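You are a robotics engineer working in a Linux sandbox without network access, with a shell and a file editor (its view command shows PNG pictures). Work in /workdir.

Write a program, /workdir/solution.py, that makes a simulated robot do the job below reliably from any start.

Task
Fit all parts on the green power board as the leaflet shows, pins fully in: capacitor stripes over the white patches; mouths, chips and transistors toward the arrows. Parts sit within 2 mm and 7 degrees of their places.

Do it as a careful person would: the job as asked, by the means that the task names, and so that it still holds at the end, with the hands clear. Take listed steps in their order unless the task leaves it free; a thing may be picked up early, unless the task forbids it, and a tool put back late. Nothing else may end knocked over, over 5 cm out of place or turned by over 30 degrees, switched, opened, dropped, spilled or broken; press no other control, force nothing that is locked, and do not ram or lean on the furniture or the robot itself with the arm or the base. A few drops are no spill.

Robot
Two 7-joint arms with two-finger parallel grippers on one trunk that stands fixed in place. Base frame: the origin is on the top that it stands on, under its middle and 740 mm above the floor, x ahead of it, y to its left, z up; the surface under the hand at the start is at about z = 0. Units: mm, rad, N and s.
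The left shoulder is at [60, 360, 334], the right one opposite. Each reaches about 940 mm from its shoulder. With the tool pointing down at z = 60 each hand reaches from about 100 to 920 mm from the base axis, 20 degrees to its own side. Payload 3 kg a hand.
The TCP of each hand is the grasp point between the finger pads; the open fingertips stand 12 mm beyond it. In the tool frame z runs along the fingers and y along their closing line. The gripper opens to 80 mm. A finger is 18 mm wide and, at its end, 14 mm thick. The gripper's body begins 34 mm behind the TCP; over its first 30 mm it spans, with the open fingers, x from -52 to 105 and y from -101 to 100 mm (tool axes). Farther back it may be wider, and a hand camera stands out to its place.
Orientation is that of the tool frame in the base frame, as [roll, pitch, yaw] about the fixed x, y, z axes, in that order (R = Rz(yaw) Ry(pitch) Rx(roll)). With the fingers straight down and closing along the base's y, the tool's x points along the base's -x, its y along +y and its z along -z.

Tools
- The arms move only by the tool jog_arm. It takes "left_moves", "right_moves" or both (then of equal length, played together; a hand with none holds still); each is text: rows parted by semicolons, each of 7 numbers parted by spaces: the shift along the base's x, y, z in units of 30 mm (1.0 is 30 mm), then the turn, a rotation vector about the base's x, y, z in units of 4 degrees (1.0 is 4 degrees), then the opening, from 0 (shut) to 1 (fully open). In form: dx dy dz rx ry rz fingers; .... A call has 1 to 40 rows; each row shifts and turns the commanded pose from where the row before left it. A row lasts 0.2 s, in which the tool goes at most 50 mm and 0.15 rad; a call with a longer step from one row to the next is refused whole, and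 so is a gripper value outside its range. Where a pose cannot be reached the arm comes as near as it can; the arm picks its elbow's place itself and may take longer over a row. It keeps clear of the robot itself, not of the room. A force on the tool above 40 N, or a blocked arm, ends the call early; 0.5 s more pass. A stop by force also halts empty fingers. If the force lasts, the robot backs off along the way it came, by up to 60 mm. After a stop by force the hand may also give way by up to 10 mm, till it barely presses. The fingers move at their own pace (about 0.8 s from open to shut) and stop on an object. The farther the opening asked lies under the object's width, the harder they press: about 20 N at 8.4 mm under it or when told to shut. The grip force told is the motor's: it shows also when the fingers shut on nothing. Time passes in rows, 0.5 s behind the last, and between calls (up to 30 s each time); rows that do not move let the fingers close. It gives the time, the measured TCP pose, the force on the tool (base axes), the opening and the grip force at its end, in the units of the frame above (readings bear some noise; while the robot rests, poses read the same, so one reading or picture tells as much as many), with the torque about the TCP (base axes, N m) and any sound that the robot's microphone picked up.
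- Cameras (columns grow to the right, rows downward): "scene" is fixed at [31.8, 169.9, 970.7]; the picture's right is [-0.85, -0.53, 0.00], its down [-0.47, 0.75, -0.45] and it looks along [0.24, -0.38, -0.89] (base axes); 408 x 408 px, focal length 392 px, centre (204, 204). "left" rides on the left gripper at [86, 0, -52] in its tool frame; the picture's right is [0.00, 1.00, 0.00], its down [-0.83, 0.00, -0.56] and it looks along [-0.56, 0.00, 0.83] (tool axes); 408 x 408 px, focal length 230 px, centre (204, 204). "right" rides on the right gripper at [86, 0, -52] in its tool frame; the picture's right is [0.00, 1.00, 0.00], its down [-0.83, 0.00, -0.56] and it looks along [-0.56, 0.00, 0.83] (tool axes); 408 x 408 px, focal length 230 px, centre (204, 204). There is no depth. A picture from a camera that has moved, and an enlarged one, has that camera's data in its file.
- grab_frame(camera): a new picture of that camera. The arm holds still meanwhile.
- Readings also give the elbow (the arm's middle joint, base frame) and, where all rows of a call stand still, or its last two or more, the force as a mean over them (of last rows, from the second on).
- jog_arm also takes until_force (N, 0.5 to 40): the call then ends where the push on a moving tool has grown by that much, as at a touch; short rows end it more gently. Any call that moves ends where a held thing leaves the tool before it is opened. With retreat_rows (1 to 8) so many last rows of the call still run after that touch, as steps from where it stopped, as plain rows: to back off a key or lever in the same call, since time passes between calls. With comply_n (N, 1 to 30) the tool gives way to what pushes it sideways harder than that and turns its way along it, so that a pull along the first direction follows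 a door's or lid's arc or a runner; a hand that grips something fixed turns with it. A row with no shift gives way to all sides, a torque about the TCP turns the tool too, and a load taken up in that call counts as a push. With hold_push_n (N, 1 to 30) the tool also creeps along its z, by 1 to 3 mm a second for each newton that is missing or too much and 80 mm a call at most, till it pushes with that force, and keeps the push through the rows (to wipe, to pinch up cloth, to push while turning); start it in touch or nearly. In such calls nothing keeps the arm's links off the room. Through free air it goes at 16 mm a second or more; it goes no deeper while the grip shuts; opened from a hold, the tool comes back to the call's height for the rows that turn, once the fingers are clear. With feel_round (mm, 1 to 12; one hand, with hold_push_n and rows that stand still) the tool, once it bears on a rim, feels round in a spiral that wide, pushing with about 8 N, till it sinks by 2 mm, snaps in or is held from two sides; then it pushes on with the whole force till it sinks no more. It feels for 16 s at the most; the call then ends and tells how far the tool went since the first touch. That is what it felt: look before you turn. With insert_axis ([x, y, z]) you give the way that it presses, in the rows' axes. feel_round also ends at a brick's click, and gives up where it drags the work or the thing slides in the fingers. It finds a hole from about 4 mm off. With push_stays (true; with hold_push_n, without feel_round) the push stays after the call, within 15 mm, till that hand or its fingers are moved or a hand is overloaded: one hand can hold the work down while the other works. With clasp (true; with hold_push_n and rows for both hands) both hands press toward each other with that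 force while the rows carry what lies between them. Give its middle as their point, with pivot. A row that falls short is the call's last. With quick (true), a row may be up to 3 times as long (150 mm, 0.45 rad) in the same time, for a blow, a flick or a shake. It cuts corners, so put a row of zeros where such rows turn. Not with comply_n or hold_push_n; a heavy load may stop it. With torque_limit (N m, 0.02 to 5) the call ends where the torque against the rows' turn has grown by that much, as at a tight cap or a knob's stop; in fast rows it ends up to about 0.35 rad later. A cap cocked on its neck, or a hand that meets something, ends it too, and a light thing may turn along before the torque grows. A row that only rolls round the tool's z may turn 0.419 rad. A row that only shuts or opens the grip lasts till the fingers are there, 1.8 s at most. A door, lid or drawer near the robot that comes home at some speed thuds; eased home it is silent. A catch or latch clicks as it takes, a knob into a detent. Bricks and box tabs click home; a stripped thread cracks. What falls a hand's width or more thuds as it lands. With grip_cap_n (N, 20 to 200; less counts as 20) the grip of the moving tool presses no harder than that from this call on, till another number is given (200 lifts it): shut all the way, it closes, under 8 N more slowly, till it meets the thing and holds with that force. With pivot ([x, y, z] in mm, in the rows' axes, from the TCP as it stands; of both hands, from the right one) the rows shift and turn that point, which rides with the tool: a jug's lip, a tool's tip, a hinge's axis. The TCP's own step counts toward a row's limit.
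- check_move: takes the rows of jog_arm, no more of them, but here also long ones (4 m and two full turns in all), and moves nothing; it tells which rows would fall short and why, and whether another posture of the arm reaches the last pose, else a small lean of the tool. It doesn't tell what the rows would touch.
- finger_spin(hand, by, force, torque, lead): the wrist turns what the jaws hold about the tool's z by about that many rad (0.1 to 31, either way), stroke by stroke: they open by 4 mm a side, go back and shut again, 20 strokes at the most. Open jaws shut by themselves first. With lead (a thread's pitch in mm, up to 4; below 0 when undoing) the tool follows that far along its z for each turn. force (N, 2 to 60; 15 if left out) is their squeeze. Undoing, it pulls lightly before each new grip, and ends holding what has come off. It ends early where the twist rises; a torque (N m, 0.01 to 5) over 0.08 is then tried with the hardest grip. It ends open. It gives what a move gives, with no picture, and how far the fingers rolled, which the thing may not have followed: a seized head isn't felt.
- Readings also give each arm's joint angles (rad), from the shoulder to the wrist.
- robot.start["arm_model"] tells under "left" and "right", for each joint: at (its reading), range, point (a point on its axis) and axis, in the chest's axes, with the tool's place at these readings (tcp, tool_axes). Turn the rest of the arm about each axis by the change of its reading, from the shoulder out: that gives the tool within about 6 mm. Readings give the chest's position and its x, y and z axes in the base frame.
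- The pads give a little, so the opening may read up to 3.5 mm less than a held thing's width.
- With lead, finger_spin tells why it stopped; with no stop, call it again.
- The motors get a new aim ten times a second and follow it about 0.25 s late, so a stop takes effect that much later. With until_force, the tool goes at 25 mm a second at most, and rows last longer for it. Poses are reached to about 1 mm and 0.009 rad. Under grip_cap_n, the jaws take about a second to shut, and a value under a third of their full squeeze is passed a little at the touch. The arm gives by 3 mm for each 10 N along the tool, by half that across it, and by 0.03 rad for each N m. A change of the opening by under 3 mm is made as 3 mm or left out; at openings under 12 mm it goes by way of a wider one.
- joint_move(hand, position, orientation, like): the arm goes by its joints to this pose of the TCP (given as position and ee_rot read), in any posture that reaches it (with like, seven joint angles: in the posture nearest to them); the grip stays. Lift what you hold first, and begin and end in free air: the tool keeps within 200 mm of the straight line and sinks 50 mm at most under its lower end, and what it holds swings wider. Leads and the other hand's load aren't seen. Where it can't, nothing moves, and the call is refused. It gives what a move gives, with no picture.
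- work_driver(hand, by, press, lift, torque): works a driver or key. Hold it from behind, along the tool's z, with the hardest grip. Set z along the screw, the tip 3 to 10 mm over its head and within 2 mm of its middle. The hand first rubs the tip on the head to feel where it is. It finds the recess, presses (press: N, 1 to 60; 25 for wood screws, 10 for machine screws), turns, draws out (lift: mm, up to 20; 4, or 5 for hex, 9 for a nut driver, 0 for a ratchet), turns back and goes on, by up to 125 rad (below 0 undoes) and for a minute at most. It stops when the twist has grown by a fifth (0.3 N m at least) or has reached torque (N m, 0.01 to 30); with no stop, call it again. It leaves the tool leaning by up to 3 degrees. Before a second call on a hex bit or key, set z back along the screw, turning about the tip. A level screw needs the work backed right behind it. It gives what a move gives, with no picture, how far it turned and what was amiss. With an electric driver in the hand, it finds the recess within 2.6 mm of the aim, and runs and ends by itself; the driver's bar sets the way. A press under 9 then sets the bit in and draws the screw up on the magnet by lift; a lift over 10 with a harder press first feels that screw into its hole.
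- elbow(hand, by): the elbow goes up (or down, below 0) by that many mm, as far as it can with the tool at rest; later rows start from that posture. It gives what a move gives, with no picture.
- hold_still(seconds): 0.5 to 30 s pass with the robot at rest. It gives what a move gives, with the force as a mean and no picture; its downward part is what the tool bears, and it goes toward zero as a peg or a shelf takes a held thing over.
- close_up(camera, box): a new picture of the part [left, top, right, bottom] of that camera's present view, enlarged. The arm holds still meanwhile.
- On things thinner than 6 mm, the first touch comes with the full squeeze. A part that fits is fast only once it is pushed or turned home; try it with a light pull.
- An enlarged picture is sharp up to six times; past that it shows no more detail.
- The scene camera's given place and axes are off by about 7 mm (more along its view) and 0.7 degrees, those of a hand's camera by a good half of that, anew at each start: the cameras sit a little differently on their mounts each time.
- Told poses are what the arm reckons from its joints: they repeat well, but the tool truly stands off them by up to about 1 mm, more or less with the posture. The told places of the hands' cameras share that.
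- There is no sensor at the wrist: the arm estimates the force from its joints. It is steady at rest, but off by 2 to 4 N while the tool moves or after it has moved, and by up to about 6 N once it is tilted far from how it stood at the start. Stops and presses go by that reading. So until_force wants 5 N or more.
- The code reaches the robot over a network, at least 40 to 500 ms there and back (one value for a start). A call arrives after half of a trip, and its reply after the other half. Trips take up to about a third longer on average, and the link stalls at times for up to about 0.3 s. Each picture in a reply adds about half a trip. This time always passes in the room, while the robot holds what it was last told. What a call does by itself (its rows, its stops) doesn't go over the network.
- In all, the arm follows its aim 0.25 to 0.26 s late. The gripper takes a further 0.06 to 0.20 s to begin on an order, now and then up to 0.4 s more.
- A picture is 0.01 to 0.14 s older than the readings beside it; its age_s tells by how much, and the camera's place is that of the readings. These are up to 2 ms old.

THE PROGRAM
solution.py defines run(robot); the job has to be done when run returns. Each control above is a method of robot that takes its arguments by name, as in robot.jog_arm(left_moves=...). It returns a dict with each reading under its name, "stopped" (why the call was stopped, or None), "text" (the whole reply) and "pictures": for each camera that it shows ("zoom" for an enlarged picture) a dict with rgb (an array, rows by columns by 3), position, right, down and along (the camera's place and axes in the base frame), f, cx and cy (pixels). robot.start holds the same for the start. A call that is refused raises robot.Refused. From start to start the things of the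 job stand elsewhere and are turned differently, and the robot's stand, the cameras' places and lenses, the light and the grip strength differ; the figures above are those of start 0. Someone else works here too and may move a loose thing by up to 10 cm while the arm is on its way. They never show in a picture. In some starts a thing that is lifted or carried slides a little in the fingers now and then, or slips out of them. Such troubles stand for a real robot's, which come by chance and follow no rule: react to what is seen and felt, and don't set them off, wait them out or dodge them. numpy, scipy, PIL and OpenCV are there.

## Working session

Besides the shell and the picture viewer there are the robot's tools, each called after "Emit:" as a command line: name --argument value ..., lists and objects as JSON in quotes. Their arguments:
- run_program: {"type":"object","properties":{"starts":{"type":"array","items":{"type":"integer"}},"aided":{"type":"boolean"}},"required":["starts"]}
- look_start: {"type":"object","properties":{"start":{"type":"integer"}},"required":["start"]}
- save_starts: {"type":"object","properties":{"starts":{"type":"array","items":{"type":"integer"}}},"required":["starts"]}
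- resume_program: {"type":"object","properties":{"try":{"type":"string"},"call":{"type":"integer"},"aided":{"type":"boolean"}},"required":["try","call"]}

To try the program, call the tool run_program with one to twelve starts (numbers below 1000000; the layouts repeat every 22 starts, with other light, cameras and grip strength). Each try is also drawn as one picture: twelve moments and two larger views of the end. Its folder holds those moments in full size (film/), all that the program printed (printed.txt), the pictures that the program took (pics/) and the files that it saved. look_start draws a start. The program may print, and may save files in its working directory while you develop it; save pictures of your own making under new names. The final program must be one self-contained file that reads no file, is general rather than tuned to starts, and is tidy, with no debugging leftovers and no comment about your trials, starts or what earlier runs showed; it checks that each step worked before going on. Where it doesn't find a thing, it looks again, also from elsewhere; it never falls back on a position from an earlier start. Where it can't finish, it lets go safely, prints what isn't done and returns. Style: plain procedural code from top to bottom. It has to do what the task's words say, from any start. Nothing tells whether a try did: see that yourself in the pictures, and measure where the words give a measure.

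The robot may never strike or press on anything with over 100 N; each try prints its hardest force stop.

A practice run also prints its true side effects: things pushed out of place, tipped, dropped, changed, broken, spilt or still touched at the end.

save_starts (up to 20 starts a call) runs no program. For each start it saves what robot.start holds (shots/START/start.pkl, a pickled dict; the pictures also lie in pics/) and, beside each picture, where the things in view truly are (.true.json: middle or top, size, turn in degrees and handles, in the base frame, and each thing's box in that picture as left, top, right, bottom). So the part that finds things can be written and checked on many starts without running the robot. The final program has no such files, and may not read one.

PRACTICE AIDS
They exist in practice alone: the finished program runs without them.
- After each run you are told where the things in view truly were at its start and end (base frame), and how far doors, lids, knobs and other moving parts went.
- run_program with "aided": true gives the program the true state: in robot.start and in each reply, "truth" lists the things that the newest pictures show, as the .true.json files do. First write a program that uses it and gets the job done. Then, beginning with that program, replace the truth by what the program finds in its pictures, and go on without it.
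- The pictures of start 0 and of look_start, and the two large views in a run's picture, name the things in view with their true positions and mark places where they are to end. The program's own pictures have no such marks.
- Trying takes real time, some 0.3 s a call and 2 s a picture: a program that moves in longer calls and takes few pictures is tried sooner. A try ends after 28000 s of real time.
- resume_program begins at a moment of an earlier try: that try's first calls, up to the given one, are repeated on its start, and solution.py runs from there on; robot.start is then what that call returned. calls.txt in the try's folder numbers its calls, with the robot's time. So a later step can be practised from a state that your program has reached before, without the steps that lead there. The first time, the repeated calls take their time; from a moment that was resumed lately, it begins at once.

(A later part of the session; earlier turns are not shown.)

```bash
cd /workdir; cat src/p8_act.py
```

```text
# ---------------------------------------------------------------- taking a part up

def set_fingers(hand, opening):
    S["opening"][hand] = min(opening, 80)
    command("jog_arm", **{hand + "_moves": row(np.zeros(6), S["opening"][hand])})


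def holds(hand, grip):
    """Whether the shut fingers stand about as wide as the part is."""
    if grip.get("rough"):
        return gap(hand) > 5
    return max(grip["width"] - 3.6, 0.7) < gap(hand) < max(grip["width"] + 3, 8)


def let_go(hand, spare):
    S["held"][hand] = None
    set_fingers(hand, max(gap(hand) + 2 + spare, 13))


def mark_covered(kind, pose):
    footprint = np.zeros(MAP_SIZE, np.float32)
    draw_part(footprint, kind, shift(0, 0, 5) @ pose)
    S["clutter"][(footprint > 0) & (S["furniture"] == 0)] = TALLEST
    map_heights()


def remember(kind, pose, first=True):
    """Notes a loose part, as the first or last of its kind to be looked at, and as a thing in the way."""
    rank = 0 if first else sum(not fit["rival"] and quality(fit) > 1 for fit in S["seen"])
    S["seen"].insert(rank, dict(kind=kind, pose=pose, score=500, colours=1, edges=1, rival=False))
    mark_covered(kind, pose)


def look_again(hand, fits, far):
    """The part's fit to a picture from far and a new one by the hand over it, or None if it is gone."""
    kind = fits[0]["kind"]
    views = [dict(far, slack=np.eye(3)), photograph(hand, middle_of(fits[0]), 36)]
    fit = best_twin(max((refine(kind, fit["pose"], views) for fit in fits), key=merit), views, 5)
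    grounded = set_down(kind, fit["pose"], views[1]["camera"][:3, 3])
    if -5 < grounded[2, 3] - fit["pose"][2, 3] < 7:
        fit = refine(kind, grounded, views, (2, 1.2, 0.7), fit["wobble"], (4, 4, 0.15, 0.3, 0.3, 0.3))
    near = judge(kind, fit["pose"], views[1:])
    return fit if near["edges"] + 0.25 * near["colours"] > 0.27 else None


def close_in(fits, view, seating, failed):
    """Brings a hand over a part and looks again from there; gives the grip, or None, and the part's pose."""
    kind, pose, ready, looks = fits[0]["kind"], fits[0]["pose"], None, 0
    for _ in range(9):
        grip = choose_grip(kind, pose, seating, failed, ready)
        if grip is None:
            break
        hand, T = grip["hand"], back(pose @ grip["pose"], STANDOFF)
        near = hand == ready and apart(tool(hand), T)[1] < 35 or looks > 2 or grip["use"] == "shove" and not grip["on_top"]
        work_with(hand)
        if grip["opening"] < S["opening"][hand]:
            set_fingers(hand, grip["opening"])
        if not travel(hand, T, posture(hand, T, posture(hand, pose @ grip["pose"]))):
            failed.append((hand, pose @ grip["pose"]))
            continue
        if grip["opening"] > S["opening"][hand]:
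            set_fingers(hand, grip["opening"])
        if near:
            return grip, pose
        again = look_again(hand, fits, view)
        if again is None and not (setbacks(pose) and fits[0]["pins"] > 0.5):  # found here twice, it is only hidden
            failed += [(hand, pose @ grip["pose"])] * bool(setbacks(pose))
            break
        fits = [again or fits[0]]
        pose, ready, looks = fits[0]["pose"], hand, looks + 1
    return None, pose


def take_hold(grip, kind, pose):
    """Moves in from the standoff and shuts the fingers; tells whether they hold the part."""
    hand, T = grip["hand"], pose @ grip["pose"]
    follow(hand, [T], step=5, until_force=12)
    if apart(tool(hand), T)[0] < 2.5:
        set_fingers(hand, 0)
        if holds(hand, grip):
            S["held"][hand] = kind
            return True
        set_fingers(hand, grip["opening"])
    follow(hand, [back(T, STANDOFF)], step=15)
    return False


def pry(grip):
    """Draws a held part out of the foam by tilting the hand over a fingertip that stands on it."""
    hand, fulcrum = grip["hand"], grip["fulcrum"]
    T = S["aim"][hand]
    limit = 0.07 * np.linalg.norm((fulcrum - T[:3, 3])[:2])  # the torque at which the fingertip bears 70 N
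    for _ in range(4):
        left = np.arange(apart(T, tool(hand))[1], grip["degrees"], 0.8)
        if len(left) < 3 or follow(hand, [shift(0, 0, -4) @ tilted(T, fulcrum, d) for d in left], 1.5, torque_limit=limit):
            break


def foam_shift(before, after):
    """How far the foam round the hand goes along with it between two pictures: near 0 not at all, near 1 wholly."""
    ground = on_level(before, pixel_grid(before), FOAM_TOP)
    there = project(after, ground)
    clear = 1 - cv2.dilate(things_in(before) & things_in(after), disc(4))
    near = np.linalg.norm(ground - before["tool"][:3, 3], axis=2) < 80
    near &= (clear & sample(clear, there, cv2.BORDER_CONSTANT)) > 0
    first, second = (likeness(cv2.GaussianBlur(view["rgb"], (0, 0), 1.5), "foam") > 0.5 for view in (before, after))
    unlike_bench = (first != (sample(second.astype(np.uint8), there) > 0))[near].sum()
    return unlike_bench / (unlike_bench + (first != second)[near].sum() + 1)


def foam_follows(hand):
    """Lifts the held part a little and moves it aside; tells whether the foam goes along."""
    T, views = shift(0, 0, 10) @ S["aim"][hand], []
    asides = [shift(*S["board"][:3, :3] @ [x, y, 3]) @ T for x, y in arc(17, start=45, step=90)]
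    for P in (T, max(asides, key=lambda P: min(hand_room(P, gap(hand), 6), 5) - 9 * (effort(hand, [P]) is None))):
        follow(hand, [P], step=4)
        views.append(photograph(hand, P[:3, 3], 200))
    if foam_shift(*views) < 0.6:
        return False
    follow(hand, [T, shift(0, 0, -7) @ T], step=4)
    return True


def lift(grip, kind, pose):
    """Raises a part that the fingers have shut on; tells whether the hand has it, and nothing else with it."""
    hand = grip["hand"]
    if grip["use"] == "pry":
        pry(grip)
    if sticks_in_foam(kind, pose) and foam_follows(hand):
        let_go(hand, RELEASE)
    follow(hand, [shift(0, 0, 6) @ S["aim"][hand], lifted(S["aim"][hand])], step=12)
    S.pop("lost at", None)
    return bool(S["held"][hand])


def shove(grip, pose):
    """Sets a fingertip down behind or on a part and moves it out of a tight spot; gives where it should lie now."""
    hand, T = grip["hand"], pose @ grip["pose"]
    ready = follow(hand, [shift(0, 0, 8 * grip["on_top"]) @ T], step=5, until_force=9)
    if ready and grip["on_top"]:
        follow(hand, [T], step=1, until_force=6)
        T = placed(T, [*T[:2, 3], tool(hand)[2, 3] - 1.5])
    if ready:
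        follow(hand, [T, shift(*grip["stroke"]) @ T], step=4, until_force=14)
        pose = shift(*(0.3 if grip["on_top"] else 0.7) * (tool(hand) - T)[:2, 3], 0) @ pose
    T = shift(*[0, 0, 2] - 2 * unit(grip["way"])) @ S["aim"][hand]
    follow(hand, [T, lifted(T)], step=10)
    return pose


def shift_bin(index, goal):
    """Slides a bin by its inner wall till it stands this far to the outside of its place; tells whether it moved."""
    side, options = np.sign(BINS[index][0]), []
    wall, way = S["board"] @ bin_pose(index), S["board"][:3, 0] * side * (goal - S["bins aside"][index])
    for hand, heading, lean, y in itertools.product(HANDS, (90, 270), (0, -20, 20, 35), (-20, -60)):
        T = wall @ shift(-72 * side, y, 117) @ turn("z", heading) @ turn("y", lean) @ DOWN
        poses = [back(T, 70), T, shift(*way) @ T, back(shift(*way) @ T, 70)]
        work = effort(hand, poses) if all(headroom(carry(P, PALM_SKIN), 6) > 4 for P in poses) else None
        if work is not None:
            options.append((work + abs(lean) / 40 - y / 100, hand, T))
    for _, hand, T in sorted(options, key=lambda option: option[0])[:3]:
        work_with(hand)
        if not travel(hand, back(T, 70)):
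            continue
        set_fingers(hand, 44)
        if follow(hand, [T], step=5, until_force=10):
            set_fingers(hand, 0)
            if gap(hand) > 0.8:
                follow(hand, [shift(*way) @ T], step=5, until_force=15)
                S["bins aside"][index] += side * (tool(hand) - T)[:3, 3] @ S["board"][:3, 0]
            set_fingers(hand, 44)
        follow(hand, [back(S["aim"][hand], 70)], step=20)
        map_furniture(S["leaflet"], 5)
        if apart(wall, S["board"] @ bin_pose(index))[0] > 5:
            return True
    return False


def fetch(fits, view, seating, failed):
    """Takes up a part and gives the grip; or else tries to make it easier to take up, and gives None."""
    kind = fits[0]["kind"]
    grip, pose = close_in(fits, view, seating, failed)
    if grip is None:
        remember(kind, pose, first=False)
        S["setbacks"].append(pose)
        if seating and setbacks(pose) > 1:
            hindrance = bin_in_the_way(pose[:3, 3])
            if hindrance and shift_bin(*hindrance) or make_room(carry(pose, MODELS[kind]["middle"])):
                failed.clear()
        return None
    hand, T = grip["hand"], pose @ grip["pose"]
    if grip["use"] == "shove":
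        pose = shove(grip, pose)
    elif take_hold(grip, kind, pose) and lift(grip, kind, pose):
        return grip
    failed.append((hand, T))
    remember(kind, pose)
    return None


def move_away(candidate, failed):
    """Tries to bring a loose part into the open; tells whether it was carried there."""
    found = examine(candidate)
    grip = found and fetch(*found, [], failed)
    if grip:
        put_down(grip, candidate["kind"], [])
    return bool(grip)


def make_room(spot):
    """Moves the nearest other loose part away from a spot; tells whether it did."""
    near = [fit for fit in S["seen"] if lies_near(fit, spot, 110) and not lies_near(fit, spot, 12) and not fit["rival"]]
    return any(move_away(fit, []) for fit in sorted(near, key=lambda fit: np.linalg.norm(middle_of(fit) - spot))[:3])


def clear_narrows():
    """Moves what lies between the board and an arm's foot; once the board is filled, no hand would get there."""
    def reach(fit):
        return min(np.linalg.norm((middle_of(fit) - S["arms"][hand]["point"][0])[:2]) for hand in HANDS)

    def in_narrows(fit):
        beside = np.abs(carry(inverse(S["board"]), middle_of(fit))[:2]) - [140, 75]
        return not fit["rival"] and reach(fit) < 160 and np.linalg.norm(np.maximum(beside, 0)) < 110

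    failed, tried = [], []
    for _ in range(10):
        parts = [fit for fit in S["seen"] if in_narrows(fit)]
        if parts:
            candidate = max(parts, key=lambda fit: reach(fit) - 40 * sum(lies_near(fit, spot, 15) for spot in tried))
            tried.append(middle_of(candidate))
            if not move_away(candidate, failed) and sum(lies_near(candidate, spot, 15) for spot in tried) > 1:
                make_room(tried[-1])


def put_down(grip, kind, seating):
    """Leaves the held part on free ground or, if there is no way to any, on what is under it."""
    hand, bumps = grip["hand"], 0
    S["put down"] += 1
    work_with(hand)
    for attempt in range(5):
        T, pose = S["held"][hand] and rest_spot(hand, kind, grip, seating * (attempt < 2), attempt > 2) or (None, None)
        if T is not None and travel(hand, shift(0, 0, STANDOFF) @ T):
            if follow(hand, [shift(0, 0, 14) @ T], step=12, until_force=12):
                follow(hand, [shift(0, 0, 0.3) @ T], step=2, until_force=7)
            if tool(hand)[2, 3] < T[2, 3] + 7 or bumps:
                break
            bumps += 1
            follow(hand, [shift(0, 0, STANDOFF) @ T], step=15)
        if T is not None:
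            mark_covered(kind, pose)
    else:
        follow(hand, [placed(S["aim"][hand], [*S["aim"][hand][:2, 3], 15])], step=4, until_force=7)
    if S["held"][hand]:
        pose = tool(hand) @ inverse(grip["pose"])
        let_go(hand, SPARE)
        remember(kind, pose)
    follow(hand, [back(S["aim"][hand], STANDOFF)], step=15)


# ---------------------------------------------------------------- the part in the hand

def held_view(holder, camera, kind, grip):
    """A picture of the held part by either hand's camera, in the frame of the tool that holds it."""
    view = photograph(camera, carry(tool(holder) @ inverse(grip["pose"]), MODELS[kind]["middle"]), 33)
    T = inverse(tool(holder))
    return dict(view, camera=T @ view["camera"], blinds=[(T @ B, pack) for B, pack in view["blinds"]],
                slack=T[:3, :3] * (camera != holder), up=T[:3, 2])


def measure_held(kind, grip, views):
    """The grip as the pictures show it, or None if they don't show the part in the fingers."""
    guess, trust = inverse(grip["pose"]), (3, 1, 3, 0.1, 0.3, 0.3)
    fit = refine(kind, guess, views, trust=trust)
    if fit["edges"] < 0.45:
        slips = [shift(x, 0, z + 6) @ turn("y", degrees) @ shift(0, 0, -6) @ guess
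                 for x, z in ((0, 0), (5, 0), (-5, 0), (0, 5), (0, -5)) for degrees in (0, -20, 20, -40, 40)]
        slips = sorted((refine(kind, T, views, (3, 2), trust=trust) for T in slips), key=lambda f: -f["score"])
        fit = max(fit, refine(kind, slips[0]["pose"], views, trust=trust), key=lambda f: f["score"])
    fit = best_twin(fit, views, 10, (0,), trust=trust)
    return dict(grip, pose=inverse(fit["pose"])) if convincing(fit) else None


def meet(holder, grip, other_pose):
    """Brings the held part to where the other hand can get to this pose on it, and that hand near."""
    other = OTHER[holder]
    station = meeting({holder: grip["pose"], other: other_pose}) if S["held"][holder] else None
    if station is None:
        return False
    if apart(S["aim"][holder], station @ grip["pose"])[1] > 20 or apart(S["aim"][holder], station @ grip["pose"])[0] > 30:
        work_with(holder)
    return travel(holder, station @ grip["pose"]) and S["held"][holder] and travel(other, back(station @ other_pose, APPROACH))


def hand_over(grip, kind, seating):
    """Passes the part to the other hand. Gives the grip of whichever hand had it last."""
    giver, taker = grip["hand"], OTHER[grip["hand"]]
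    taking = best_taking(grip, seating)
    for _ in range(3):
        if taking is None or not meet(giver, grip, taking["pose"]):
            break
        S["opening"][taker] = taking["width"] + SPARE
        follow(taker, [back(S["aim"][taker], STANDOFF - APPROACH)], step=20)
        measured = measure_held(kind, grip, [held_view(giver, camera, kind, grip) for camera in HANDS])
        if measured:
            grip, pose = measured, tool(giver) @ inverse(measured["pose"])
            taking = best_taking(grip, seating, inverse(pose) @ tool(taker))
            if taking and apart(tool(taker), pose @ taking["pose"])[1] < 30:
                S["opening"][taker] = taking["width"] + SPARE
                follow(taker, [back(pose @ taking["pose"], 25)], step=12)
                if take_hold(dict(taking, opening=taking["width"] + SPARE), kind, pose):
                    let_go(giver, SPARE - 2)
                    follow(giver, [back(S["aim"][giver], 30), back(S["aim"][giver], APPROACH)], step=20)
                    return taking
                seating = [other for other in seating if np.dot(apart(other["pose"], taking["pose"]), (1, 0.2)) > 4]
                taking = best_taking(grip, seating, taking["pose"])
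        follow(taker, [back(S["aim"][taker], APPROACH - STANDOFF)], step=20)
        if not measured:
            break
    return grip


def inspect(grip, kind):
    """Shows the held part to the other hand's camera from two sides; gives the true grip, or None."""
    holder, viewer = grip["hand"], OTHER[grip["hand"]]
    foot = inverse(grip["pose"])[2, 3]
    poses = [shift(0, 0, foot + 12) @ turn("x", 180) @ turn("z", side) @ turn("y", -100) @ DOWN @ shift(0, 0, -45)
             for side in range(0, 360, 15)]
    near = inverse(tool(holder)) @ tool(viewer)
    for V in [min(poses, key=lambda V: apart(V, near)[1])] * int(np.linalg.norm(near[:3, 3]) < 200) + poses[6::12] + poses[::12]:
        if meet(holder, grip, grip["pose"] @ V):
            break
    else:
        return None
    S["opening"][viewer] = 60
    follow(viewer, [back(S["aim"][viewer], -APPROACH)], step=30)
    views = [held_view(holder, camera, kind, grip) for camera in (holder, viewer)]
    roll = np.clip(max(np.degrees(S["arms"][holder]["range"][6] - joints(holder)[6] + [0.3, -0.3]), key=abs), -150, 150)
    roll *= np.sign(forward(holder, joints(holder))[2][6] @ tool(holder)[:3, 2])
    follow(holder, [S["aim"][holder] @ turn("z", roll * k) for k in (0.5, 1)])
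    views.append(held_view(holder, viewer, kind, grip))
    follow(viewer, [back(S["aim"][viewer], APPROACH)], step=30)
    measured = S["held"][holder] and measure_held(kind, grip, views)
    return dict(measured, seen=own_fit(kind, inverse(measured["pose"]), views[0]), gap=gap(holder)) if measured else None


def own_fit(kind, guess, view):
    """The part's pose in the hand as that hand's camera alone has it."""
    return refine(kind, guess, [view], (2, 1.2, 0.7), trust=(0.5, 0.5, 0.5, 0.02, 0.02, 0.02))


# ---------------------------------------------------------------- setting a part into its place

PECK_RADII = [(0.9, 1.7), (0.9, 1.7), (0.9, 2.5, 3.2)]  # how far round the holes are sought, attempt by attempt


def sight_place(hand, number, grip):
    """The place's pose as this arm reckons it here, from the rings round its holes."""
    board = S["board of"][hand]
    place = board @ place_pose(number)
    hover = shift(0, 0, HOVER) @ place @ grip["pose"]
    aside = (place[:3, 3] - (hover @ S["mount"][hand])[:3, 3]) * [1, 1, 0]
    expected = carry(board, holes(missing()))
    expected = expected[np.linalg.norm(expected - place[:3, 3], axis=1) < 45]
    for share in (0.9, 0.6, 0.3, 0):
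        T = shift(*aside * share + [0, 0, 12]) @ hover
        row = project(dict(S["lens"][hand], camera=T @ S["mount"][hand]), place[:3, 3])[1]
        if (row > 35 and hand_is_clear(hand, T, 6) or share == 0) and effort(hand, [T]) is not None and travel(hand, T):
            rings = find_rings(photograph(hand, place[:3, 3], 42), place[:3, 3], 50)
            i, j = pair_up(expected, rings, 3.5, 0.7)
            if len(i):
                return shift(*(rings[j] - expected[i]).mean(0)) @ place
    return place


def settle(hand, T):
    """Moves to a pose and takes out what the joints' play leaves over."""
    follow(hand, [T], step=12)
    for _ in range(2):
        error = (T[:3, 3] - tool(hand)[:3, 3]) * [1, 1, 0]
        if np.linalg.norm(error) > 0.25:
            follow(hand, [shift(*0.8 * error) @ S["aim"][hand]])


def peck(hand, seat, radii):
    """Lowers the part till it touches, at spot after spot, until its pins go in; tells whether they did."""
    offsets = [(0, 0)] + [spot for radius in radii for spot in arc(radius, step=round(54 / radius), end=350)]
    heights = [0]
    for x, y in offsets:
        T, clear = shift(x, y, 0) @ seat, max(PIN_LENGTH, heights[-1]) + 2
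        follow(hand, [placed(T, [*S["aim"][hand][:2, 3], T[2, 3] + clear])])
        settle(hand, shift(0, 0, clear) @ T)
        for force in (6, 9):
            follow(hand, [placed(T, [*S["aim"][hand][:2, 3], T[2, 3] - 2.5])], step=1, until_force=force)
            height = tool(hand)[2, 3] - seat[2, 3]
            if height < 1 or PIN_LENGTH - 1.5 < height < PIN_LENGTH + 1.2:
                break
        heights.append(height)
        if height < 2 or min(heights[-2:]) > PIN_LENGTH + 1.5 or not S["held"][hand]:  # so high, it has slid in the fingers
            return height < 2
    return False


def has_slipped(grip, kind, distance, degrees):
    """Whether the fingers' gap or the hand's own camera shows the part otherwise than when it was measured."""
    hand = grip["hand"]
    if not S["held"][hand] or abs(gap(hand) - grip["gap"]) > 1:
        return True
    if grip["steady"]:
        return False
    now = own_fit(kind, grip["seen"]["pose"], held_view(hand, hand, kind, grip))
    moved, turned = apart(grip["seen"]["pose"], now["pose"])
    return moved > distance or turned > degrees or now["edges"] < 0.4 * grip["seen"]["edges"]


def set_in(grip, kind, number, radii):
    """Takes the held part to its place and lowers it in; tells whether it went in."""
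    hand = grip["hand"]
    work_with(hand)
    seat = sight_place(hand, number, grip) @ grip["pose"]
    if not S["held"][hand] or not travel(hand, shift(0, 0, HOVER) @ seat) or has_slipped(grip, kind, 1.2, 3.5):
        return False
    done = follow(hand, [shift(0, 0, PIN_LENGTH + 2) @ seat], step=8, until_force=12) and peck(hand, seat, radii)
    done = done and not has_slipped(grip, kind, 2.5, 8)
    if done:
        let_go(hand, RELEASE - 1)
    follow(hand, [shift(0, 0, HOVER + 6 + seat[2, 3] - S["aim"][hand][2, 3]) @ S["aim"][hand]], step=12)
    return done


def seatable(grip, number):
    """The measured grip, or the same on the part turned round where that is as good, if it can seat the part."""
    for degrees in (0, 180) if PLACES[number][0] in EITHER_WAY else (0,):
        flip = turn("z", degrees)
        turned = dict(grip, pose=flip @ grip["pose"], seen=dict(grip["seen"], pose=grip["seen"]["pose"] @ flip))
        if seat_effort(grip["hand"], number, turned, 0) is not None:
            return turned
    return None


def deliver(grip, number, seating):
    """Sets a held part into its place and gives the hand that did it; or else puts the part down and gives None."""
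    kind = PLACES[number][0]
    if grip["use"] == "hand over":
        grip = hand_over(grip, kind, seating)
    for attempt, radii in enumerate(PECK_RADII if grip["use"] == "seat" else ()):
        measured = S["held"][grip["hand"]] and inspect(grip, kind)
        if not measured:
            break
        measured["steady"] = attempt > 0 and np.less(apart(measured["pose"], grip["pose"]), (0.8, 2.5)).all()
        grip = seatable(measured, number)
        if grip is None:
            grip = measured
            break
        if set_in(grip, kind, number, radii):
            return grip["hand"]
    if S["held"][grip["hand"]]:
        put_down(grip, kind, seating)
    return None


# ---------------------------------------------------------------- the job

TIME_LIMIT = 4500  # s; after this no new attempt is begun


def sits(number, view):
    """Whether a picture shows the part fully down in its place and the right way round."""
    kind, board = PLACES[number][0], S["board of"][view["hand"]]
    place = board @ place_pose(number)
    others = [(board @ place_pose(n), MODELS[PLACES[n][0]]["pack"]) for n in S["fitted"] if n != number]
    view = dict(view, blinds=view["blinds"] + [(T, pack) for T, pack in others if apart(T, place)[0] < 75])
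    fit = refine(kind, place, [view], trust=(0.15, 0.15, 3, 0.03, 0.03, 0.03))
    turned = judge(kind, fit["pose"] @ turn("z", 180), [view])
    moved, tilted = apart(fit["pose"], place)
    return convincing(fit) and moved < 2 and tilted < 6 and turned["score"] < fit["score"] + 10


def confirm(number, hand=None):
    """Whether a part sits in its place, as the hand over it or a camera from one of several sides shows."""
    middle = carry(S["board"] @ place_pose(number), MODELS[PLACES[number][0]]["middle"])
    if hand and sits(number, photograph(hand, middle, 36)):
        return True
    for stand in ((150, 65), (170, 90), (190, 50)):
        view = look(middle, 36, [stand] + FROM_NEAR)
        if view and sits(number, view):
            return True
    return False


def strike_off(number):
    """Counts a part that doesn't sit in its place as a loose one again."""
    place = S["board"] @ place_pose(number)
    S["fitted"].remove(number)
    S["lost at"] = [place[:3, 3]] * 2
    remember(PLACES[number][0], place)


def demoted(seating, grip):
    """The seating grips in a new order, in which those at the level of one that came to nothing stand farther back."""
    costs = [other["cost"] + 0.4 * (abs(other["pose"][2, 3] - grip["pose"][2, 3]) < 4) for other in seating]
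    return sorted((dict(other, cost=cost) for other, cost in zip(seating, costs)), key=lambda other: other["cost"])


def fit_part(number):
    """Finds a part for this place and fits it, starting over where a step goes wrong."""
    kind, failed, seating = PLACES[number][0], [], seating_grips(number)
    S["put down"] = 0
    for _ in range(14 if seating else 0):
        found = S["reading"]["t"] < TIME_LIMIT and locate(kind)
        if not found:
            break
        grip = fetch(*found, seating, failed)
        hand = grip and deliver(grip, number, seating)
        if hand:
            S["fitted"].append(number)
            map_heights()
            if confirm(number, hand):
                return True
            strike_off(number)
        elif grip and grip["use"] == "seat":
            seating = demoted(seating, grip)
    return False


def prepare():
    """Finds the board, learns the cameras' mounts and looks over the bench."""
    for hand in HANDS:
        park(hand)
    if not find_board():
        return False
    S["board of"] = {hand: S["board"] for hand in HANDS}
    map_furniture(shift(0, 250, 0), 100)
    for hand in HANDS[::-1]:
        calibrate(hand)
    S["board"] = S["board of"]["right"]
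    views = list(filter(None, (look(carry(S["board"], [x, y, 0]), 190, FROM_ABOVE) for x, y in SURVEY)))
    S["leaflet"] = find_leaflet(views)
    map_furniture(S["leaflet"], 5)
    for view in views:
        take_stock(view, list(SHAPES))
    return True


def check_board():
    """Looks over all fitted parts once more, and strikes off those that no longer sit."""
    unsure = list(S["fitted"])
    for x, elevation in itertools.product((-80, 0, 80), (90, 60)):
        view = look(carry(S["board"], [x, 0, BOARD_TOP + 12]), 85, [(220, elevation)] + FROM_NEAR)
        unsure = [n for n in unsure if not (view and abs(PLACES[n][1] - x) < 45 and sits(n, view))]
    for number in unsure:
        if not confirm(number):
            strike_off(number)


def missing():
    return [number for number in range(len(PLACES)) if number not in S["fitted"]]


def clear_hands():
    """Lowers what a hand still holds till it touches, lets go, and folds both arms."""
    for hand in HANDS:
        if S["held"][hand]:
            follow(hand, [placed(tool(hand), [*tool(hand)[:2, 3], 15])], step=4, until_force=7)
            let_go(hand, SPARE)
            follow(hand, [back(S["aim"][hand], STANDOFF)], step=15)
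        park(hand)


def safely(step, *arguments):
    """Does a step; if it breaks off, says so and frees the hands."""
    try:
        return step(*arguments)
    except (S["robot"].Refused, ArithmeticError, LookupError, RuntimeError, TypeError, ValueError, cv2.error) as error:
        print("A step broke off: %r" % error)
        clear_hands()
        return None


def run(robot):
    S.update({"robot": robot, "reading": robot.start, "fitted": [], "seen": [], "setbacks": [], "bins aside": [0, 0], "put down": 0})
    S.update(held={hand: None for hand in HANDS}, aim={hand: tool(hand) for hand in HANDS},
             opening={hand: gap(hand) for hand in HANDS}, working="right")
    read_arm_model()
    read_mounts()
    if safely(prepare) or safely(prepare):
        safely(clear_narrows)
        for _ in range(3):
            for number in missing():
                safely(fit_part, number)
            safely(check_board)
            if not missing() or S["reading"]["t"] > TIME_LIMIT:
                break
    else:
        print("The board was not found.")
    for index in np.flatnonzero(np.abs(S["bins aside"]) > 10):
        safely(shift_bin, index, 0)
    clear_hands()
    for number in missing():
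        print("Not fitted: part %d of the leaflet, a %s." % (number + 1, PLACES[number][0]))
```

```bash
cd /workdir; cat src/p7_plan.py
```

```text
# ---------------------------------------------------------------- choosing grips
# A grip is a dict: the tool's pose in the part's frame, the part's width there, and a cost.

STANDOFF = 45  # from here the hand looks at a part before it closes in
APPROACH = 110  # from here it comes straight at the other hand
HOVER = 44  # a part's height over its place, clear of all that is fitted
SPARE = 9  # how much wider than a part the fingers are while it changes hands
RELEASE = 5  # how much they open over the board


def pad_contact(kind, pose):
    """The grip with this tool pose, centred on the part, or None if the pads would not hold there."""
    skin = MODELS[kind]["skin"]
    x, y, z = carry(inverse(pose), skin[:, :3]).T
    passed = (np.abs(x) < 9.8) & (z < 12.5)
    if passed.sum() < 20:
        return None
    low, high = y[passed].min(), y[passed].max()
    facing, pad = skin[:, 3:6] @ pose[:3, 1], (np.abs(x) < 9) & (z < 12) & (z > -8)
    flat = np.c_[skin[:, :3] @ np.cross(pose[:3, 1], [0, 0, 1]), skin[:, 2]]
    patches = [flat[pad & (y > high - 1.4) & (facing > 0.9)], flat[pad & (y < low + 1.4) & (facing < -0.9)]]
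    if min(map(len, patches)) < 8:
        return None
    first, last = np.maximum(*(p.min(0) for p in patches)) - 0.5, np.minimum(*(p.max(0) for p in patches)) + 0.5
    across, upward = last - first
    if across < 4 or upward < 5 or kind in ROUND and min(-first[0], last[0]) < 3:
        return None
    cost = max(7 - across, 0) / 4 + max(16 - across, 0) / 40 + max(13 - upward, 0) / 10
    return dict(pose=pose @ shift(0, (low + high) / 2, 0), width=high - low, cost=cost)


def grip_poses(kind, slants, levels):
    """Tool poses that come at the part's axis at these slants from its top, and at these levels."""
    for closing, slant, level in itertools.product(range(0, 360, 15 if kind in ROUND else 90), slants, levels):
        yield turn("z", closing) @ shift(0, 0, level) @ turn("y", slant) @ DOWN @ shift(0, 0, -6), slant


def seat_effort(hand, number, grip, margin=1):
    """What it costs to set a part into its place with this grip, or None if that can't be done."""
    seat = S["board"] @ place_pose(number) @ grip["pose"]
    if seat[2, 2] > -0.78 or hand_room(seat, grip["width"] + RELEASE - 1 + margin, margin) < 0.2 + margin:
        return None
    work = effort(hand, [seat, shift(0, 0, HOVER) @ seat])
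    return None if work is None else work + 0.5 * (hand_room(seat, grip["width"] + RELEASE, 3) < 2.5)


def seating_grips(number):
    """The grips from the top with which either hand can set a part into its place, the best first."""
    kind, found = PLACES[number][0], []
    for pose, slant in grip_poses(kind, (0, -12, 12, -24, 24), np.arange(9, 2 * MODELS[kind]["middle"][2], 2.5)):
        grip = pad_contact(kind, pose)
        for hand in HANDS if grip else ():
            work = seat_effort(hand, number, grip)
            if work is not None:
                deep = (kind in ROUND) * max(2 * MODELS[kind]["middle"][2] - 13 - grip["pose"][2, 3], 0)
                found.append(dict(grip, hand=hand, use="seat", cost=grip["cost"] + work + abs(slant) / 25 + deep / 12))
    return sorted(found, key=lambda grip: grip["cost"])


def lifted(T):
    """Where a part is taken from this pose: mostly up, and somewhat back along the fingers."""
    return shift(0, 0, 25) @ back(T, 25)


def pick_cost(hand, pose, grip):
    """The grip with its opening and its cost for taking up a part that lies at this pose, or None."""
    T = pose @ grip["pose"]
    lean = angle(T[:3, 2], [0, 0, -1])
    for spare, margin, extra in ((10, 3, 0), (7, 3, 0.2), (6, 1, 0.6), (4, 1, 1.2)) if lean < 52 else ():
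        if all(hand_room(back(T, d), grip["width"] + spare, margin) > 0.9 for d in (0, 12, 25, STANDOFF)):
            work = effort(hand, [T, back(T, STANDOFF), lifted(T)])
            if work is None:
                return None
            return dict(grip, hand=hand, opening=grip["width"] + spare, cost=grip["cost"] + work + extra + (lean / 35) ** 2)
    return None


def picking_grips(kind, pose):
    """All grips with which either hand can take up a part as it lies, the best first."""
    height, found = 2 * MODELS[kind]["middle"][2], []
    slants = [sign * slant for slant in (15, 30, 45, 60, 75, 90, 100, 110, 120, 135, 160) for sign in (1, -1)] + [0, 180]
    for grip_pose, slant in grip_poses(kind, slants, (-2.5, 0, height / 2, height - 8, height)):
        T = pose @ grip_pose
        if T[2, 2] > -0.62:
            continue
        width = (pad_contact(kind, grip_pose) or {"width": None})["width"]
        for margin in (3, 1) if width else ():
            short = 1.2 - min(headroom(carry(T, finger_skin(width + spare)), margin) for spare in (0, 5, 10 if margin == 3 else 6))
            grip = short < 9 and pad_contact(kind, back(grip_pose, max(short, 0) / -T[2, 2]))
            options = [pick_cost(hand, pose, grip) for hand in HANDS] if grip else []
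            if any(options):
                found += filter(None, options)
                break
    return sorted(found, key=lambda grip: grip["cost"])


def rough_grips(kind, pose):
    """Grips from any side, which hold a part just well enough to move it out of a tight spot; the best first."""
    model, found = MODELS[kind], []
    points, middle = carry(pose, np.vstack([model["skin"][::2, :3], model["pins"], model["tips"]])), carry(pose, model["middle"])
    asides = [aside for aside in (0, -7, 7, -13, 13, -18, 18, -22, 22) if abs(aside) < np.ptp(model["corners"][:, 0]) / 2 + 5.5]
    for heading, lean, roll, aside in itertools.product(range(0, 360, 10), (0, -15, -27, 15, 30, 42, 50), (0, -12, 12), asides):
        T = placed(turn("z", heading) @ turn("y", lean) @ turn("x", roll) @ DOWN, middle) @ shift(aside, 0, -7)
        along = np.abs(T[:3, 1] @ pose[:3, :3])
        askew = np.degrees(np.arccos(min(1, np.hypot(*along[:2]) if kind in ROUND else along.max())))
        x, y, z = carry(inverse(T), points).T
        passed = (np.abs(x) < 10) & (z < 13)
        if passed.sum() < 10 or foot_room(T) < -15:
            continue
        low, high = y[passed].min(), y[passed].max()
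        T = T @ shift(0, (low + high) / 2, 0)
        short = max(0, 1.2 - min(headroom(carry(T, finger_skin(high - low + spare)), 1) for spare in (0, 6))) / -T[2, 2]
        if along[2] > 0.7:  # pins that point at a pad would stick in it, so the fingertips stay above them
            short = (13.5 - z[-len(model["tips"]):]).max(initial=short, where=np.abs(x[-len(model["tips"]):]) < 11)
        pad = (np.abs(x) < 9) & (z + short < 10.5)
        slack = 1.5 + PIN_LENGTH * (along[2] > 0.7)
        if short < 14 and (pad & (y < low + slack)).any() and (pad & (y > high - slack)).any():
            cost = 2 + (askew / 22) ** 2 + short / 4 + (aside / 9) ** 2 + 2 * (along[2] > 0.7)
            found.append(dict(pose=inverse(pose) @ back(T, short), width=high - low, cost=cost, rough=True, use="move"))
    for grip in sorted(found, key=lambda grip: grip["cost"]):
        yield from filter(None, [pick_cost(hand, pose, grip) for hand in HANDS])


def sticks_in_foam(kind, pose):
    tips = carry(pose, MODELS[kind]["tips"])
    low = tips[tips[:, 2] < FOAM_TOP + 1.5]
    return pose[2, 2] > 0.6 and S["foam"][map_cells(low[:, None] + 3 * BALL)].any()


def tilted(T, fulcrum, degrees):
    """The tool's pose tilted sideways over a spot under one of its fingers."""
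    side = unit((fulcrum - T[:3, 3]) @ T[:3, 1] * T[:3, 1])
    return twist(np.cross([0, 0, 1], side) * np.radians(degrees), fulcrum) @ shift(*-fulcrum) @ T


def prying_grips(kind, pose):
    """Grips with one fingertip on the foam, over which the hand can tilt and so draw the pins out."""
    points, found = carry(pose, MODELS[kind]["skin"][:, :3]), []
    ahead = np.degrees(np.arctan2(pose[1, 0], pose[0, 0]))
    for heading, slant, side in itertools.product(range(0, 360, 15 if kind in ROUND else 90), (0, -15, 15, 28), (1, -1)):
        T = placed(turn("z", ahead + heading) @ turn("y", slant) @ DOWN, carry(pose, [0, 0, 10])) @ shift(0, 0, 2)
        T = back(T, (FOAM_TOP + 1.5 - carry(T, finger_skin(0))[:, 2].min()) / -T[2, 2])
        across = carry(inverse(T), points)[:, 1]
        T, width = T @ shift(0, (across.min() + across.max()) / 2, 0), np.ptp(across)
        fulcrum = carry(T, [-9 * np.sign(round(T[2, 0], 1)), side * (width / 2 + 11), 12])
        if not S["foam"][map_cells(fulcrum + 3 * BALL)].all():
            continue
        for hand in HANDS:
            grip = pick_cost(hand, pose, dict(pose=inverse(pose) @ T, width=width, cost=width / 20))
            for degrees in range(30, 14, -3) if grip else ():
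                end = tilted(T, fulcrum, degrees)
                if headroom(carry(end, PALM_SKIN), 3) > 5 and effort(hand, [T, end]) is not None:
                    found.append(dict(grip, use="pry", rough=True, fulcrum=fulcrum, degrees=degrees, cost=grip["cost"] - degrees / 8))
                    break
    return found


def box_distance(points, boxes):
    return np.maximum(boxes[:, 0::2] - points[:, None], points[:, None] - boxes[:, 1::2]).max(2).min()


def hands_fit(giving, taking):
    """Whether two hands can hold one part with these grips, and come and go without touching."""
    for palms in (False, True):
        for still, moving in ((giving, taking), (taking, giving)):
            points = np.vstack([finger_skin(still["width"])] + [PALM_SKIN] * palms)
            boxes = np.vstack([finger_boxes(moving["width"], moving["width"] + SPARE)] + [PALM] * palms) - [0, 0, 0, 0, 40, 0]
            if box_distance(carry(inverse(moving["pose"]) @ still["pose"], points), boxes) < 2:
                return False
    return True


def finger_clash(giving, taking):
    """A quick test that sorts out most pairs of grips: whether the fingertips are in each other's way."""
    tips = [(x, y * (giving["width"] / 2 + 7), z) for x in (-9, 9) for y in (-1, 1) for z in (0, 6, 12)]
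    boxes = finger_boxes(taking["width"], taking["width"] + SPARE)
    return box_distance(carry(inverse(taking["pose"]) @ giving["pose"], tips), boxes) < 2


def best_taking(giving, seating, near=None):
    """The best of the seating grips with which the other hand can take a part over, if possible near a given one."""
    for taking in seating if near is None else sorted(seating, key=lambda grip: grip["cost"] + apart(grip["pose"], near)[1] / 40):
        if taking["hand"] != giving["hand"] and not finger_clash(giving, taking) and hands_fit(giving, taking):
            return taking
    return None


def has_failed(hand, T, failed):
    return any(hand == other and apart(T, at)[0] < 25 and apart(T, at)[1] < 20 for other, at in failed)


def untried(grips, pose, failed, ready):
    """The grips unlike those that have failed, the best first; those that a ready hand has little way to cost less."""
    found = []
    for grip in filter(None, grips):
        T = pose @ grip["pose"]
        if not has_failed(grip["hand"], T, failed):
            detour = 0 if ready is None else min(apart(T, tool(ready))[1] / 50, 0.8) if grip["hand"] == ready else 1
            found.append(dict(grip, cost=grip["cost"] + detour))
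    return sorted(found, key=lambda grip: grip["cost"])


def choose_grip(kind, pose, seating, failed, ready=None):
    """The best grip for a loose part. Its "use" is "seat", "hand over", "move", "pry" or "shove"."""
    options = untried(prying_grips(kind, pose), pose, failed, ready) if sticks_in_foam(kind, pose) else []
    if options:
        return options[0]
    options = untried([pick_cost(grip["hand"], pose, grip) for grip in seating], pose, failed, ready)
    picking = untried(picking_grips(kind, pose), pose, failed, ready)
    afterwards = 3.5 + S["put down"] + (seating[0]["cost"] if seating else 0)
    options += [dict(grip, use="move", cost=grip["cost"] + afterwards) for grip in picking[:1]]
    for grip in [grip for grip in picking if grip["pose"][2, 2] > -0.3 and grip["pose"][2, 0] < 0][:40]:
        if not seating or grip["cost"] + 0.5 + seating[0]["cost"] > min(option["cost"] for option in options):
            break
        taking = best_taking(grip, seating)
        if taking:
            options.append(dict(grip, use="hand over", cost=grip["cost"] + taking["cost"] + 0.5))
    if not options:
        rough = (grip for grip in rough_grips(kind, pose) if not has_failed(grip["hand"], pose @ grip["pose"], failed))
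        options = untried(itertools.islice(rough, 12), pose, failed, ready)
    return min(options, key=lambda grip: grip["cost"]) if options else choose_shove(kind, pose, failed)


def ways_out(kind, pose):
    """The shifts along the bench that bring a part more into the open, the best first."""
    points, middle = carry(pose, MODELS[kind]["skin"][::3, :3]), carry(pose, MODELS[kind]["middle"])
    H, ground = S["heights"][0], max(points[:, 2].min(), 0) + 3
    tall, low = (cv2.distanceTransform((H < z).astype(np.uint8), cv2.DIST_L2, 5) for z in (60, ground))
    openness, ways = np.minimum(tall / 100, 1) + np.minimum(low / 90, 0.5), []
    for heading, length in itertools.product(range(0, 360, 15), (25, 40, 60, 85)):
        way = carry(turn("z", heading), [length, 0, 0])
        swept = map_cells(points + np.linspace(12 / length * way, way, length // 8)[:, None])
        gain = openness[map_cells(middle + way)] - openness[map_cells(middle)]
        rolling = (kind in ROUND) * np.linalg.norm(np.cross(way, pose[:3, 2])) * (abs(pose[2, 2]) < 0.5)
        if gain > 0.02 and rolling < 45 and np.maximum(S["furniture"][swept], FOAM_TOP * S["foam"][swept]).max() < ground:
            ways.append((length / 500 - gain + rolling / 150 + 0.4 * (H[swept].max() > ground), way))
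    return [way for _, way in sorted(ways, key=lambda item: item[0])]


def fingertips():
    """The hand in many attitudes, with a fingertip (or both, shut) on the origin: pose, opening, and points of that tip."""
    attitudes = itertools.product((0, -15, -27, 20, 40, 46, 52), (0, -10, 10, -20, 20), (0, 1, -1), range(0, 360, 15))
    for lean, roll, finger, heading in sorted(attitudes, key=lambda a: abs(a[0]) + abs(a[1]) + 10 * abs(a[2])):
        if roll * finger >= 0:
            T, skin = turn("z", heading) @ turn("y", lean) @ turn("x", roll) @ DOWN, finger_skin(80 * abs(finger))
            tip = carry(T, np.resize(skin[skin[:, 1] * finger <= 0], skin.shape))
            lowest = tip[tip[:, 2] < tip[:, 2].min() + 0.3].mean(0)
            yield shift(*-lowest) @ T, 80 * abs(finger), tip - lowest


def starts_behind(kind, tips, points, along):
    """Where the tips can stand just behind a part, at best with a flat side across its middle: numbers, places, cost."""
    middle = [*(points.min(0) + points.max(0))[:2] / 2, FOAM_TOP * (points[:, 2].min() > FOAM_TOP / 2) + 1.6]
    across, low = np.cross([0, 0, 1], along), tips[..., 2] < np.ptp(points[:, 2])
    depth, side = np.where(low, tips @ along, -99), tips @ across
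    face = depth > depth.max(1, keepdims=True) - 2.5
    left, right = np.where(face, side, 99).min(1), np.where(face, side, -99).max(1)
    behind, flat = depth.max(1) + ((middle - points) @ along).max() + 4, np.flatnonzero(right - left > 10)
    choices = [(flat, aside, 0) for aside in ((left + right) / 2, left + 5, right - 5, left + 2, right - 2)]
    for off in (0, 4, 8, 12):
        if kind not in ROUND and off < np.ptp(points @ across) / 2:
            choices += [(np.arange(len(tips)), aside, 2 + off / 2) for aside in (left - off, right + off)]
    for numbers, aside, cost in choices:
        yield numbers, middle - np.outer(behind, along) - np.outer(aside, across), cost


def starts_on_top(kind, tips, points, along):
    """Where the tips can stand on a part, to take it along by friction: numbers, places, cost."""
    top = points[points[:, 2] > points[:, 2].max() - (0.6 if kind in ROUND else 2)]
    for cost, degrees in enumerate((180, 120, 240, 60, 300, 0)):
        rim = top[np.argmax(top @ carry(turn("z", degrees), along))]
        yield np.arange(len(tips)), np.tile([*(0.6 * rim + 0.4 * top.mean(0))[:2], top[:, 2].max() - 3], (len(tips), 1)), cost / 2


def shoves(kind, pose, failed, find_starts):
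    """For each way out of a tight spot, if there is one: how a fingertip can move the part along it."""
    points = carry(pose, MODELS[kind]["skin"][:, :3])
    poses, openings, tips = map(np.array, zip(*fingertips()))
    skins = np.array([carry(T, np.vstack([finger_skin(opening)[::7], PALM_SKIN[::9]])) for T, opening in zip(poses, openings)])
    balls = np.array([carry(T, HAND_BALLS[:, :3]) for T in poses])
    hands = sorted(HANDS, key=lambda hand: np.linalg.norm(S["arms"][hand]["point"][0] - pose[:3, 3]))

    def options(way):
        stroke = way + 5 * unit(way)
        for clear, starts, cost in find_starts(kind, tips, points, unit(way)):
            for k in (1, 0, 0.5):
                clear = clear[ball_room(balls[clear] + (starts[clear] + k * stroke)[:, None]) > ARM_MARGIN]
                clear = clear[headroom(skins[clear] + (starts[clear] + k * stroke)[:, None], 1) > 1]
            for i, hand in itertools.product(clear[:30], hands):
                T = shift(*starts[i]) @ poses[i]
                path = [T, back(T, STANDOFF)] + [shift(*k * stroke) @ T for k in (0.2, 0.4, 0.7, 1)] + [lifted(shift(*stroke) @ T)]
                if not has_failed(hand, T, failed) and min(hand_room(P, openings[i], 1) for P in path) > 1:
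                    work = effort(hand, path)
                    if work is not None:
                        yield dict(pose=inverse(pose) @ T, hand=hand, use="shove", way=way, stroke=stroke, width=0,
                                   opening=openings[i], cost=cost + work, on_top=find_starts is starts_on_top)

    return filter(None, (next(options(way), None) for way in ways_out(kind, pose)))


def setbacks(pose):
    """How many tries have come to nothing with a part at this pose."""
    return sum(apart(pose, other)[0] < 8 for other in S["setbacks"])


def choose_shove(kind, pose, failed):
    """Of the first shoves, that after which the part is easiest to take; if all else has been tried, any of them."""
    stuck, options = setbacks(pose) > 2, []
    for find_starts in [starts_behind] + [starts_on_top] * (stuck or not bin_in_the_way(pose[:3, 3])):
        for option in itertools.islice(shoves(kind, pose, failed, find_starts), 10):
            there = shift(*option["way"]) @ pose
            grip = next(itertools.chain(picking_grips(kind, there), rough_grips(kind, there)), None)
            if grip or stuck:
                options.append(dict(option, cost=option["cost"] / 2 + (grip["cost"] if grip else 99) + 20 * option["on_top"]))
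        if any(option["cost"] < 99 for option in options):
            break
    return min(options, key=lambda option: option["cost"], default=None)


def bin_in_the_way(spot):
    """A bin that hems in this spot and can still make way: its number, and how far to the outside it should stand."""
    x, y, _ = carry(inverse(S["board"]), spot)
    index = int(x > 0)
    inward, aside = abs(bin_pose(index)[0, 3]) - abs(x), S["bins aside"][index]
    goal = -90 if inward < -25 else 44 if aside < 20 and inward > 70 else BINS[index][3]
    return (index, goal) if y > 150 + 45 * (inward > 110) and -120 < inward < 250 and abs(goal - aside) > 15 else None


def free_spots():
    """Spots of the bare mat with room round them, those within easy reach of both arms first."""
    spots = np.array([(x, y, 0.0) for x in range(180, 600, 20) for y in range(-420, 421, 20)])
    spots = spots[S["heights"][20][map_cells(spots[:, None] + np.array([(x, y, 0) for x, y in arc(14, step=45)]))].max(1) < 1]
    tall = cv2.distanceTransform((S["heights"][0] < 60).astype(np.uint8), cv2.DIST_L2, 5)[map_cells(spots)]
    costs, chosen = np.hypot(spots[:, 0] - 400, spots[:, 1]) + 4 * np.maximum(130 - tall, 0) + 2 * np.maximum(280 - spots[:, 0], 0), []
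    for spot in spots[np.argsort(costs)]:
        if all(np.linalg.norm(spot - other) > 50 for other in chosen):
            chosen.append(spot)
    return chosen[:10]


def rest_spot(hand, kind, grip, seating, anyhow):
    """A pose of the tool at which it can leave the held part on free ground, to be taken up better from there."""
    model, pose = MODELS[kind], tool(hand) @ inverse(grip["pose"])
    up, options = -grip["pose"][:3, 2], []
    sides = [unit(up * [1, 1, 0])] if kind in ROUND else [sign * axis for axis in np.eye(3)[:2] for sign in (1, -1)]
    sides = [side for side in (np.eye(3)[2], -np.eye(3)[2], *sides) if side @ up > 0.7 and not anyhow] or [up]
    rests_at = [twist(unit(np.cross(pose[:3, :3] @ side, [0, 0, 1])) * np.radians(angle(pose[2, :3], side))) @ pose for side in sides]
    for spot in free_spots():
        for rest, heading in itertools.product(rests_at, range(0, 360, 45)):
            there = placed(turn("z", heading) @ rest, spot) @ shift(*-model["middle"])
            there = shift(0, 0, -carry(there, model["corners"])[:, 2].min()) @ there
            T = there @ grip["pose"]
            short = max(0, 1.5 - hand_room(T, grip["width"] + SPARE, 3))
            T = shift(0, 0, short) @ T
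            work = effort(hand, [T, back(T, STANDOFF), shift(0, 0, STANDOFF) @ T]) if short < 10 else None
            if work is not None:
                options.append((work + short / 3 + len(options) / 16, T, there))
        if len(options) > 16:
            break
    options.sort(key=lambda option: option[0])
    for _, T, there in options[:10] if seating else ():
        if (choose_grip(kind, there, seating, []) or {}).get("use") in ("seat", "hand over"):
            return T, there
    return options[0][1:] if options else None


def meeting(poses):
    """A pose of a part at which each hand can take its pose relative to it (given by hand), or None."""
    a, b = poses["left"][:3, 2], poses["right"][:3, 2]
    across = unit(b - a)
    up = unit(np.cross(np.cross(across, -a - b + 0.01 * poses["left"][:3, 0]), across))
    level = np.eye(4)
    level[:3, :3] = np.cross(across, up), across, up
    spots = carry(S["board"], [(x, y, 150) for x in (-280, -230, -330, -400, 280, 230, 330) for y in (35, 90)])
    best = (np.inf, None)
    for spot in sorted(spots, key=lambda p: np.hypot(p[0] - 400, p[1])):
        for heading, pitch, roll in itertools.product((0, -25, 25), (0, -25), (0, -20, 20)):
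            part = placed(turn("z", heading) @ turn("y", pitch) @ turn("x", roll) @ level, spot)
            ways = {hand: [part @ poses[hand], back(part @ poses[hand], APPROACH)] for hand in HANDS}
            cost = (abs(heading) + abs(pitch) + abs(roll)) / 150
            if cost > best[0] or not all(hand_is_clear(hand, T, 20) for hand in HANDS for T in ways[hand]):
                continue
            works = [effort(hand, ways[hand]) for hand in HANDS]
            if None not in works and cost + max(works) < best[0]:
                left, right = (posture(hand, ways[hand][0]) for hand in HANDS)
                if arm_room("left", posture("left", ways["left"][1], left), right) > 25:
                    best = (cost + max(works), part)
        if best[0] < 0.5:
            break
    return best[1]
```

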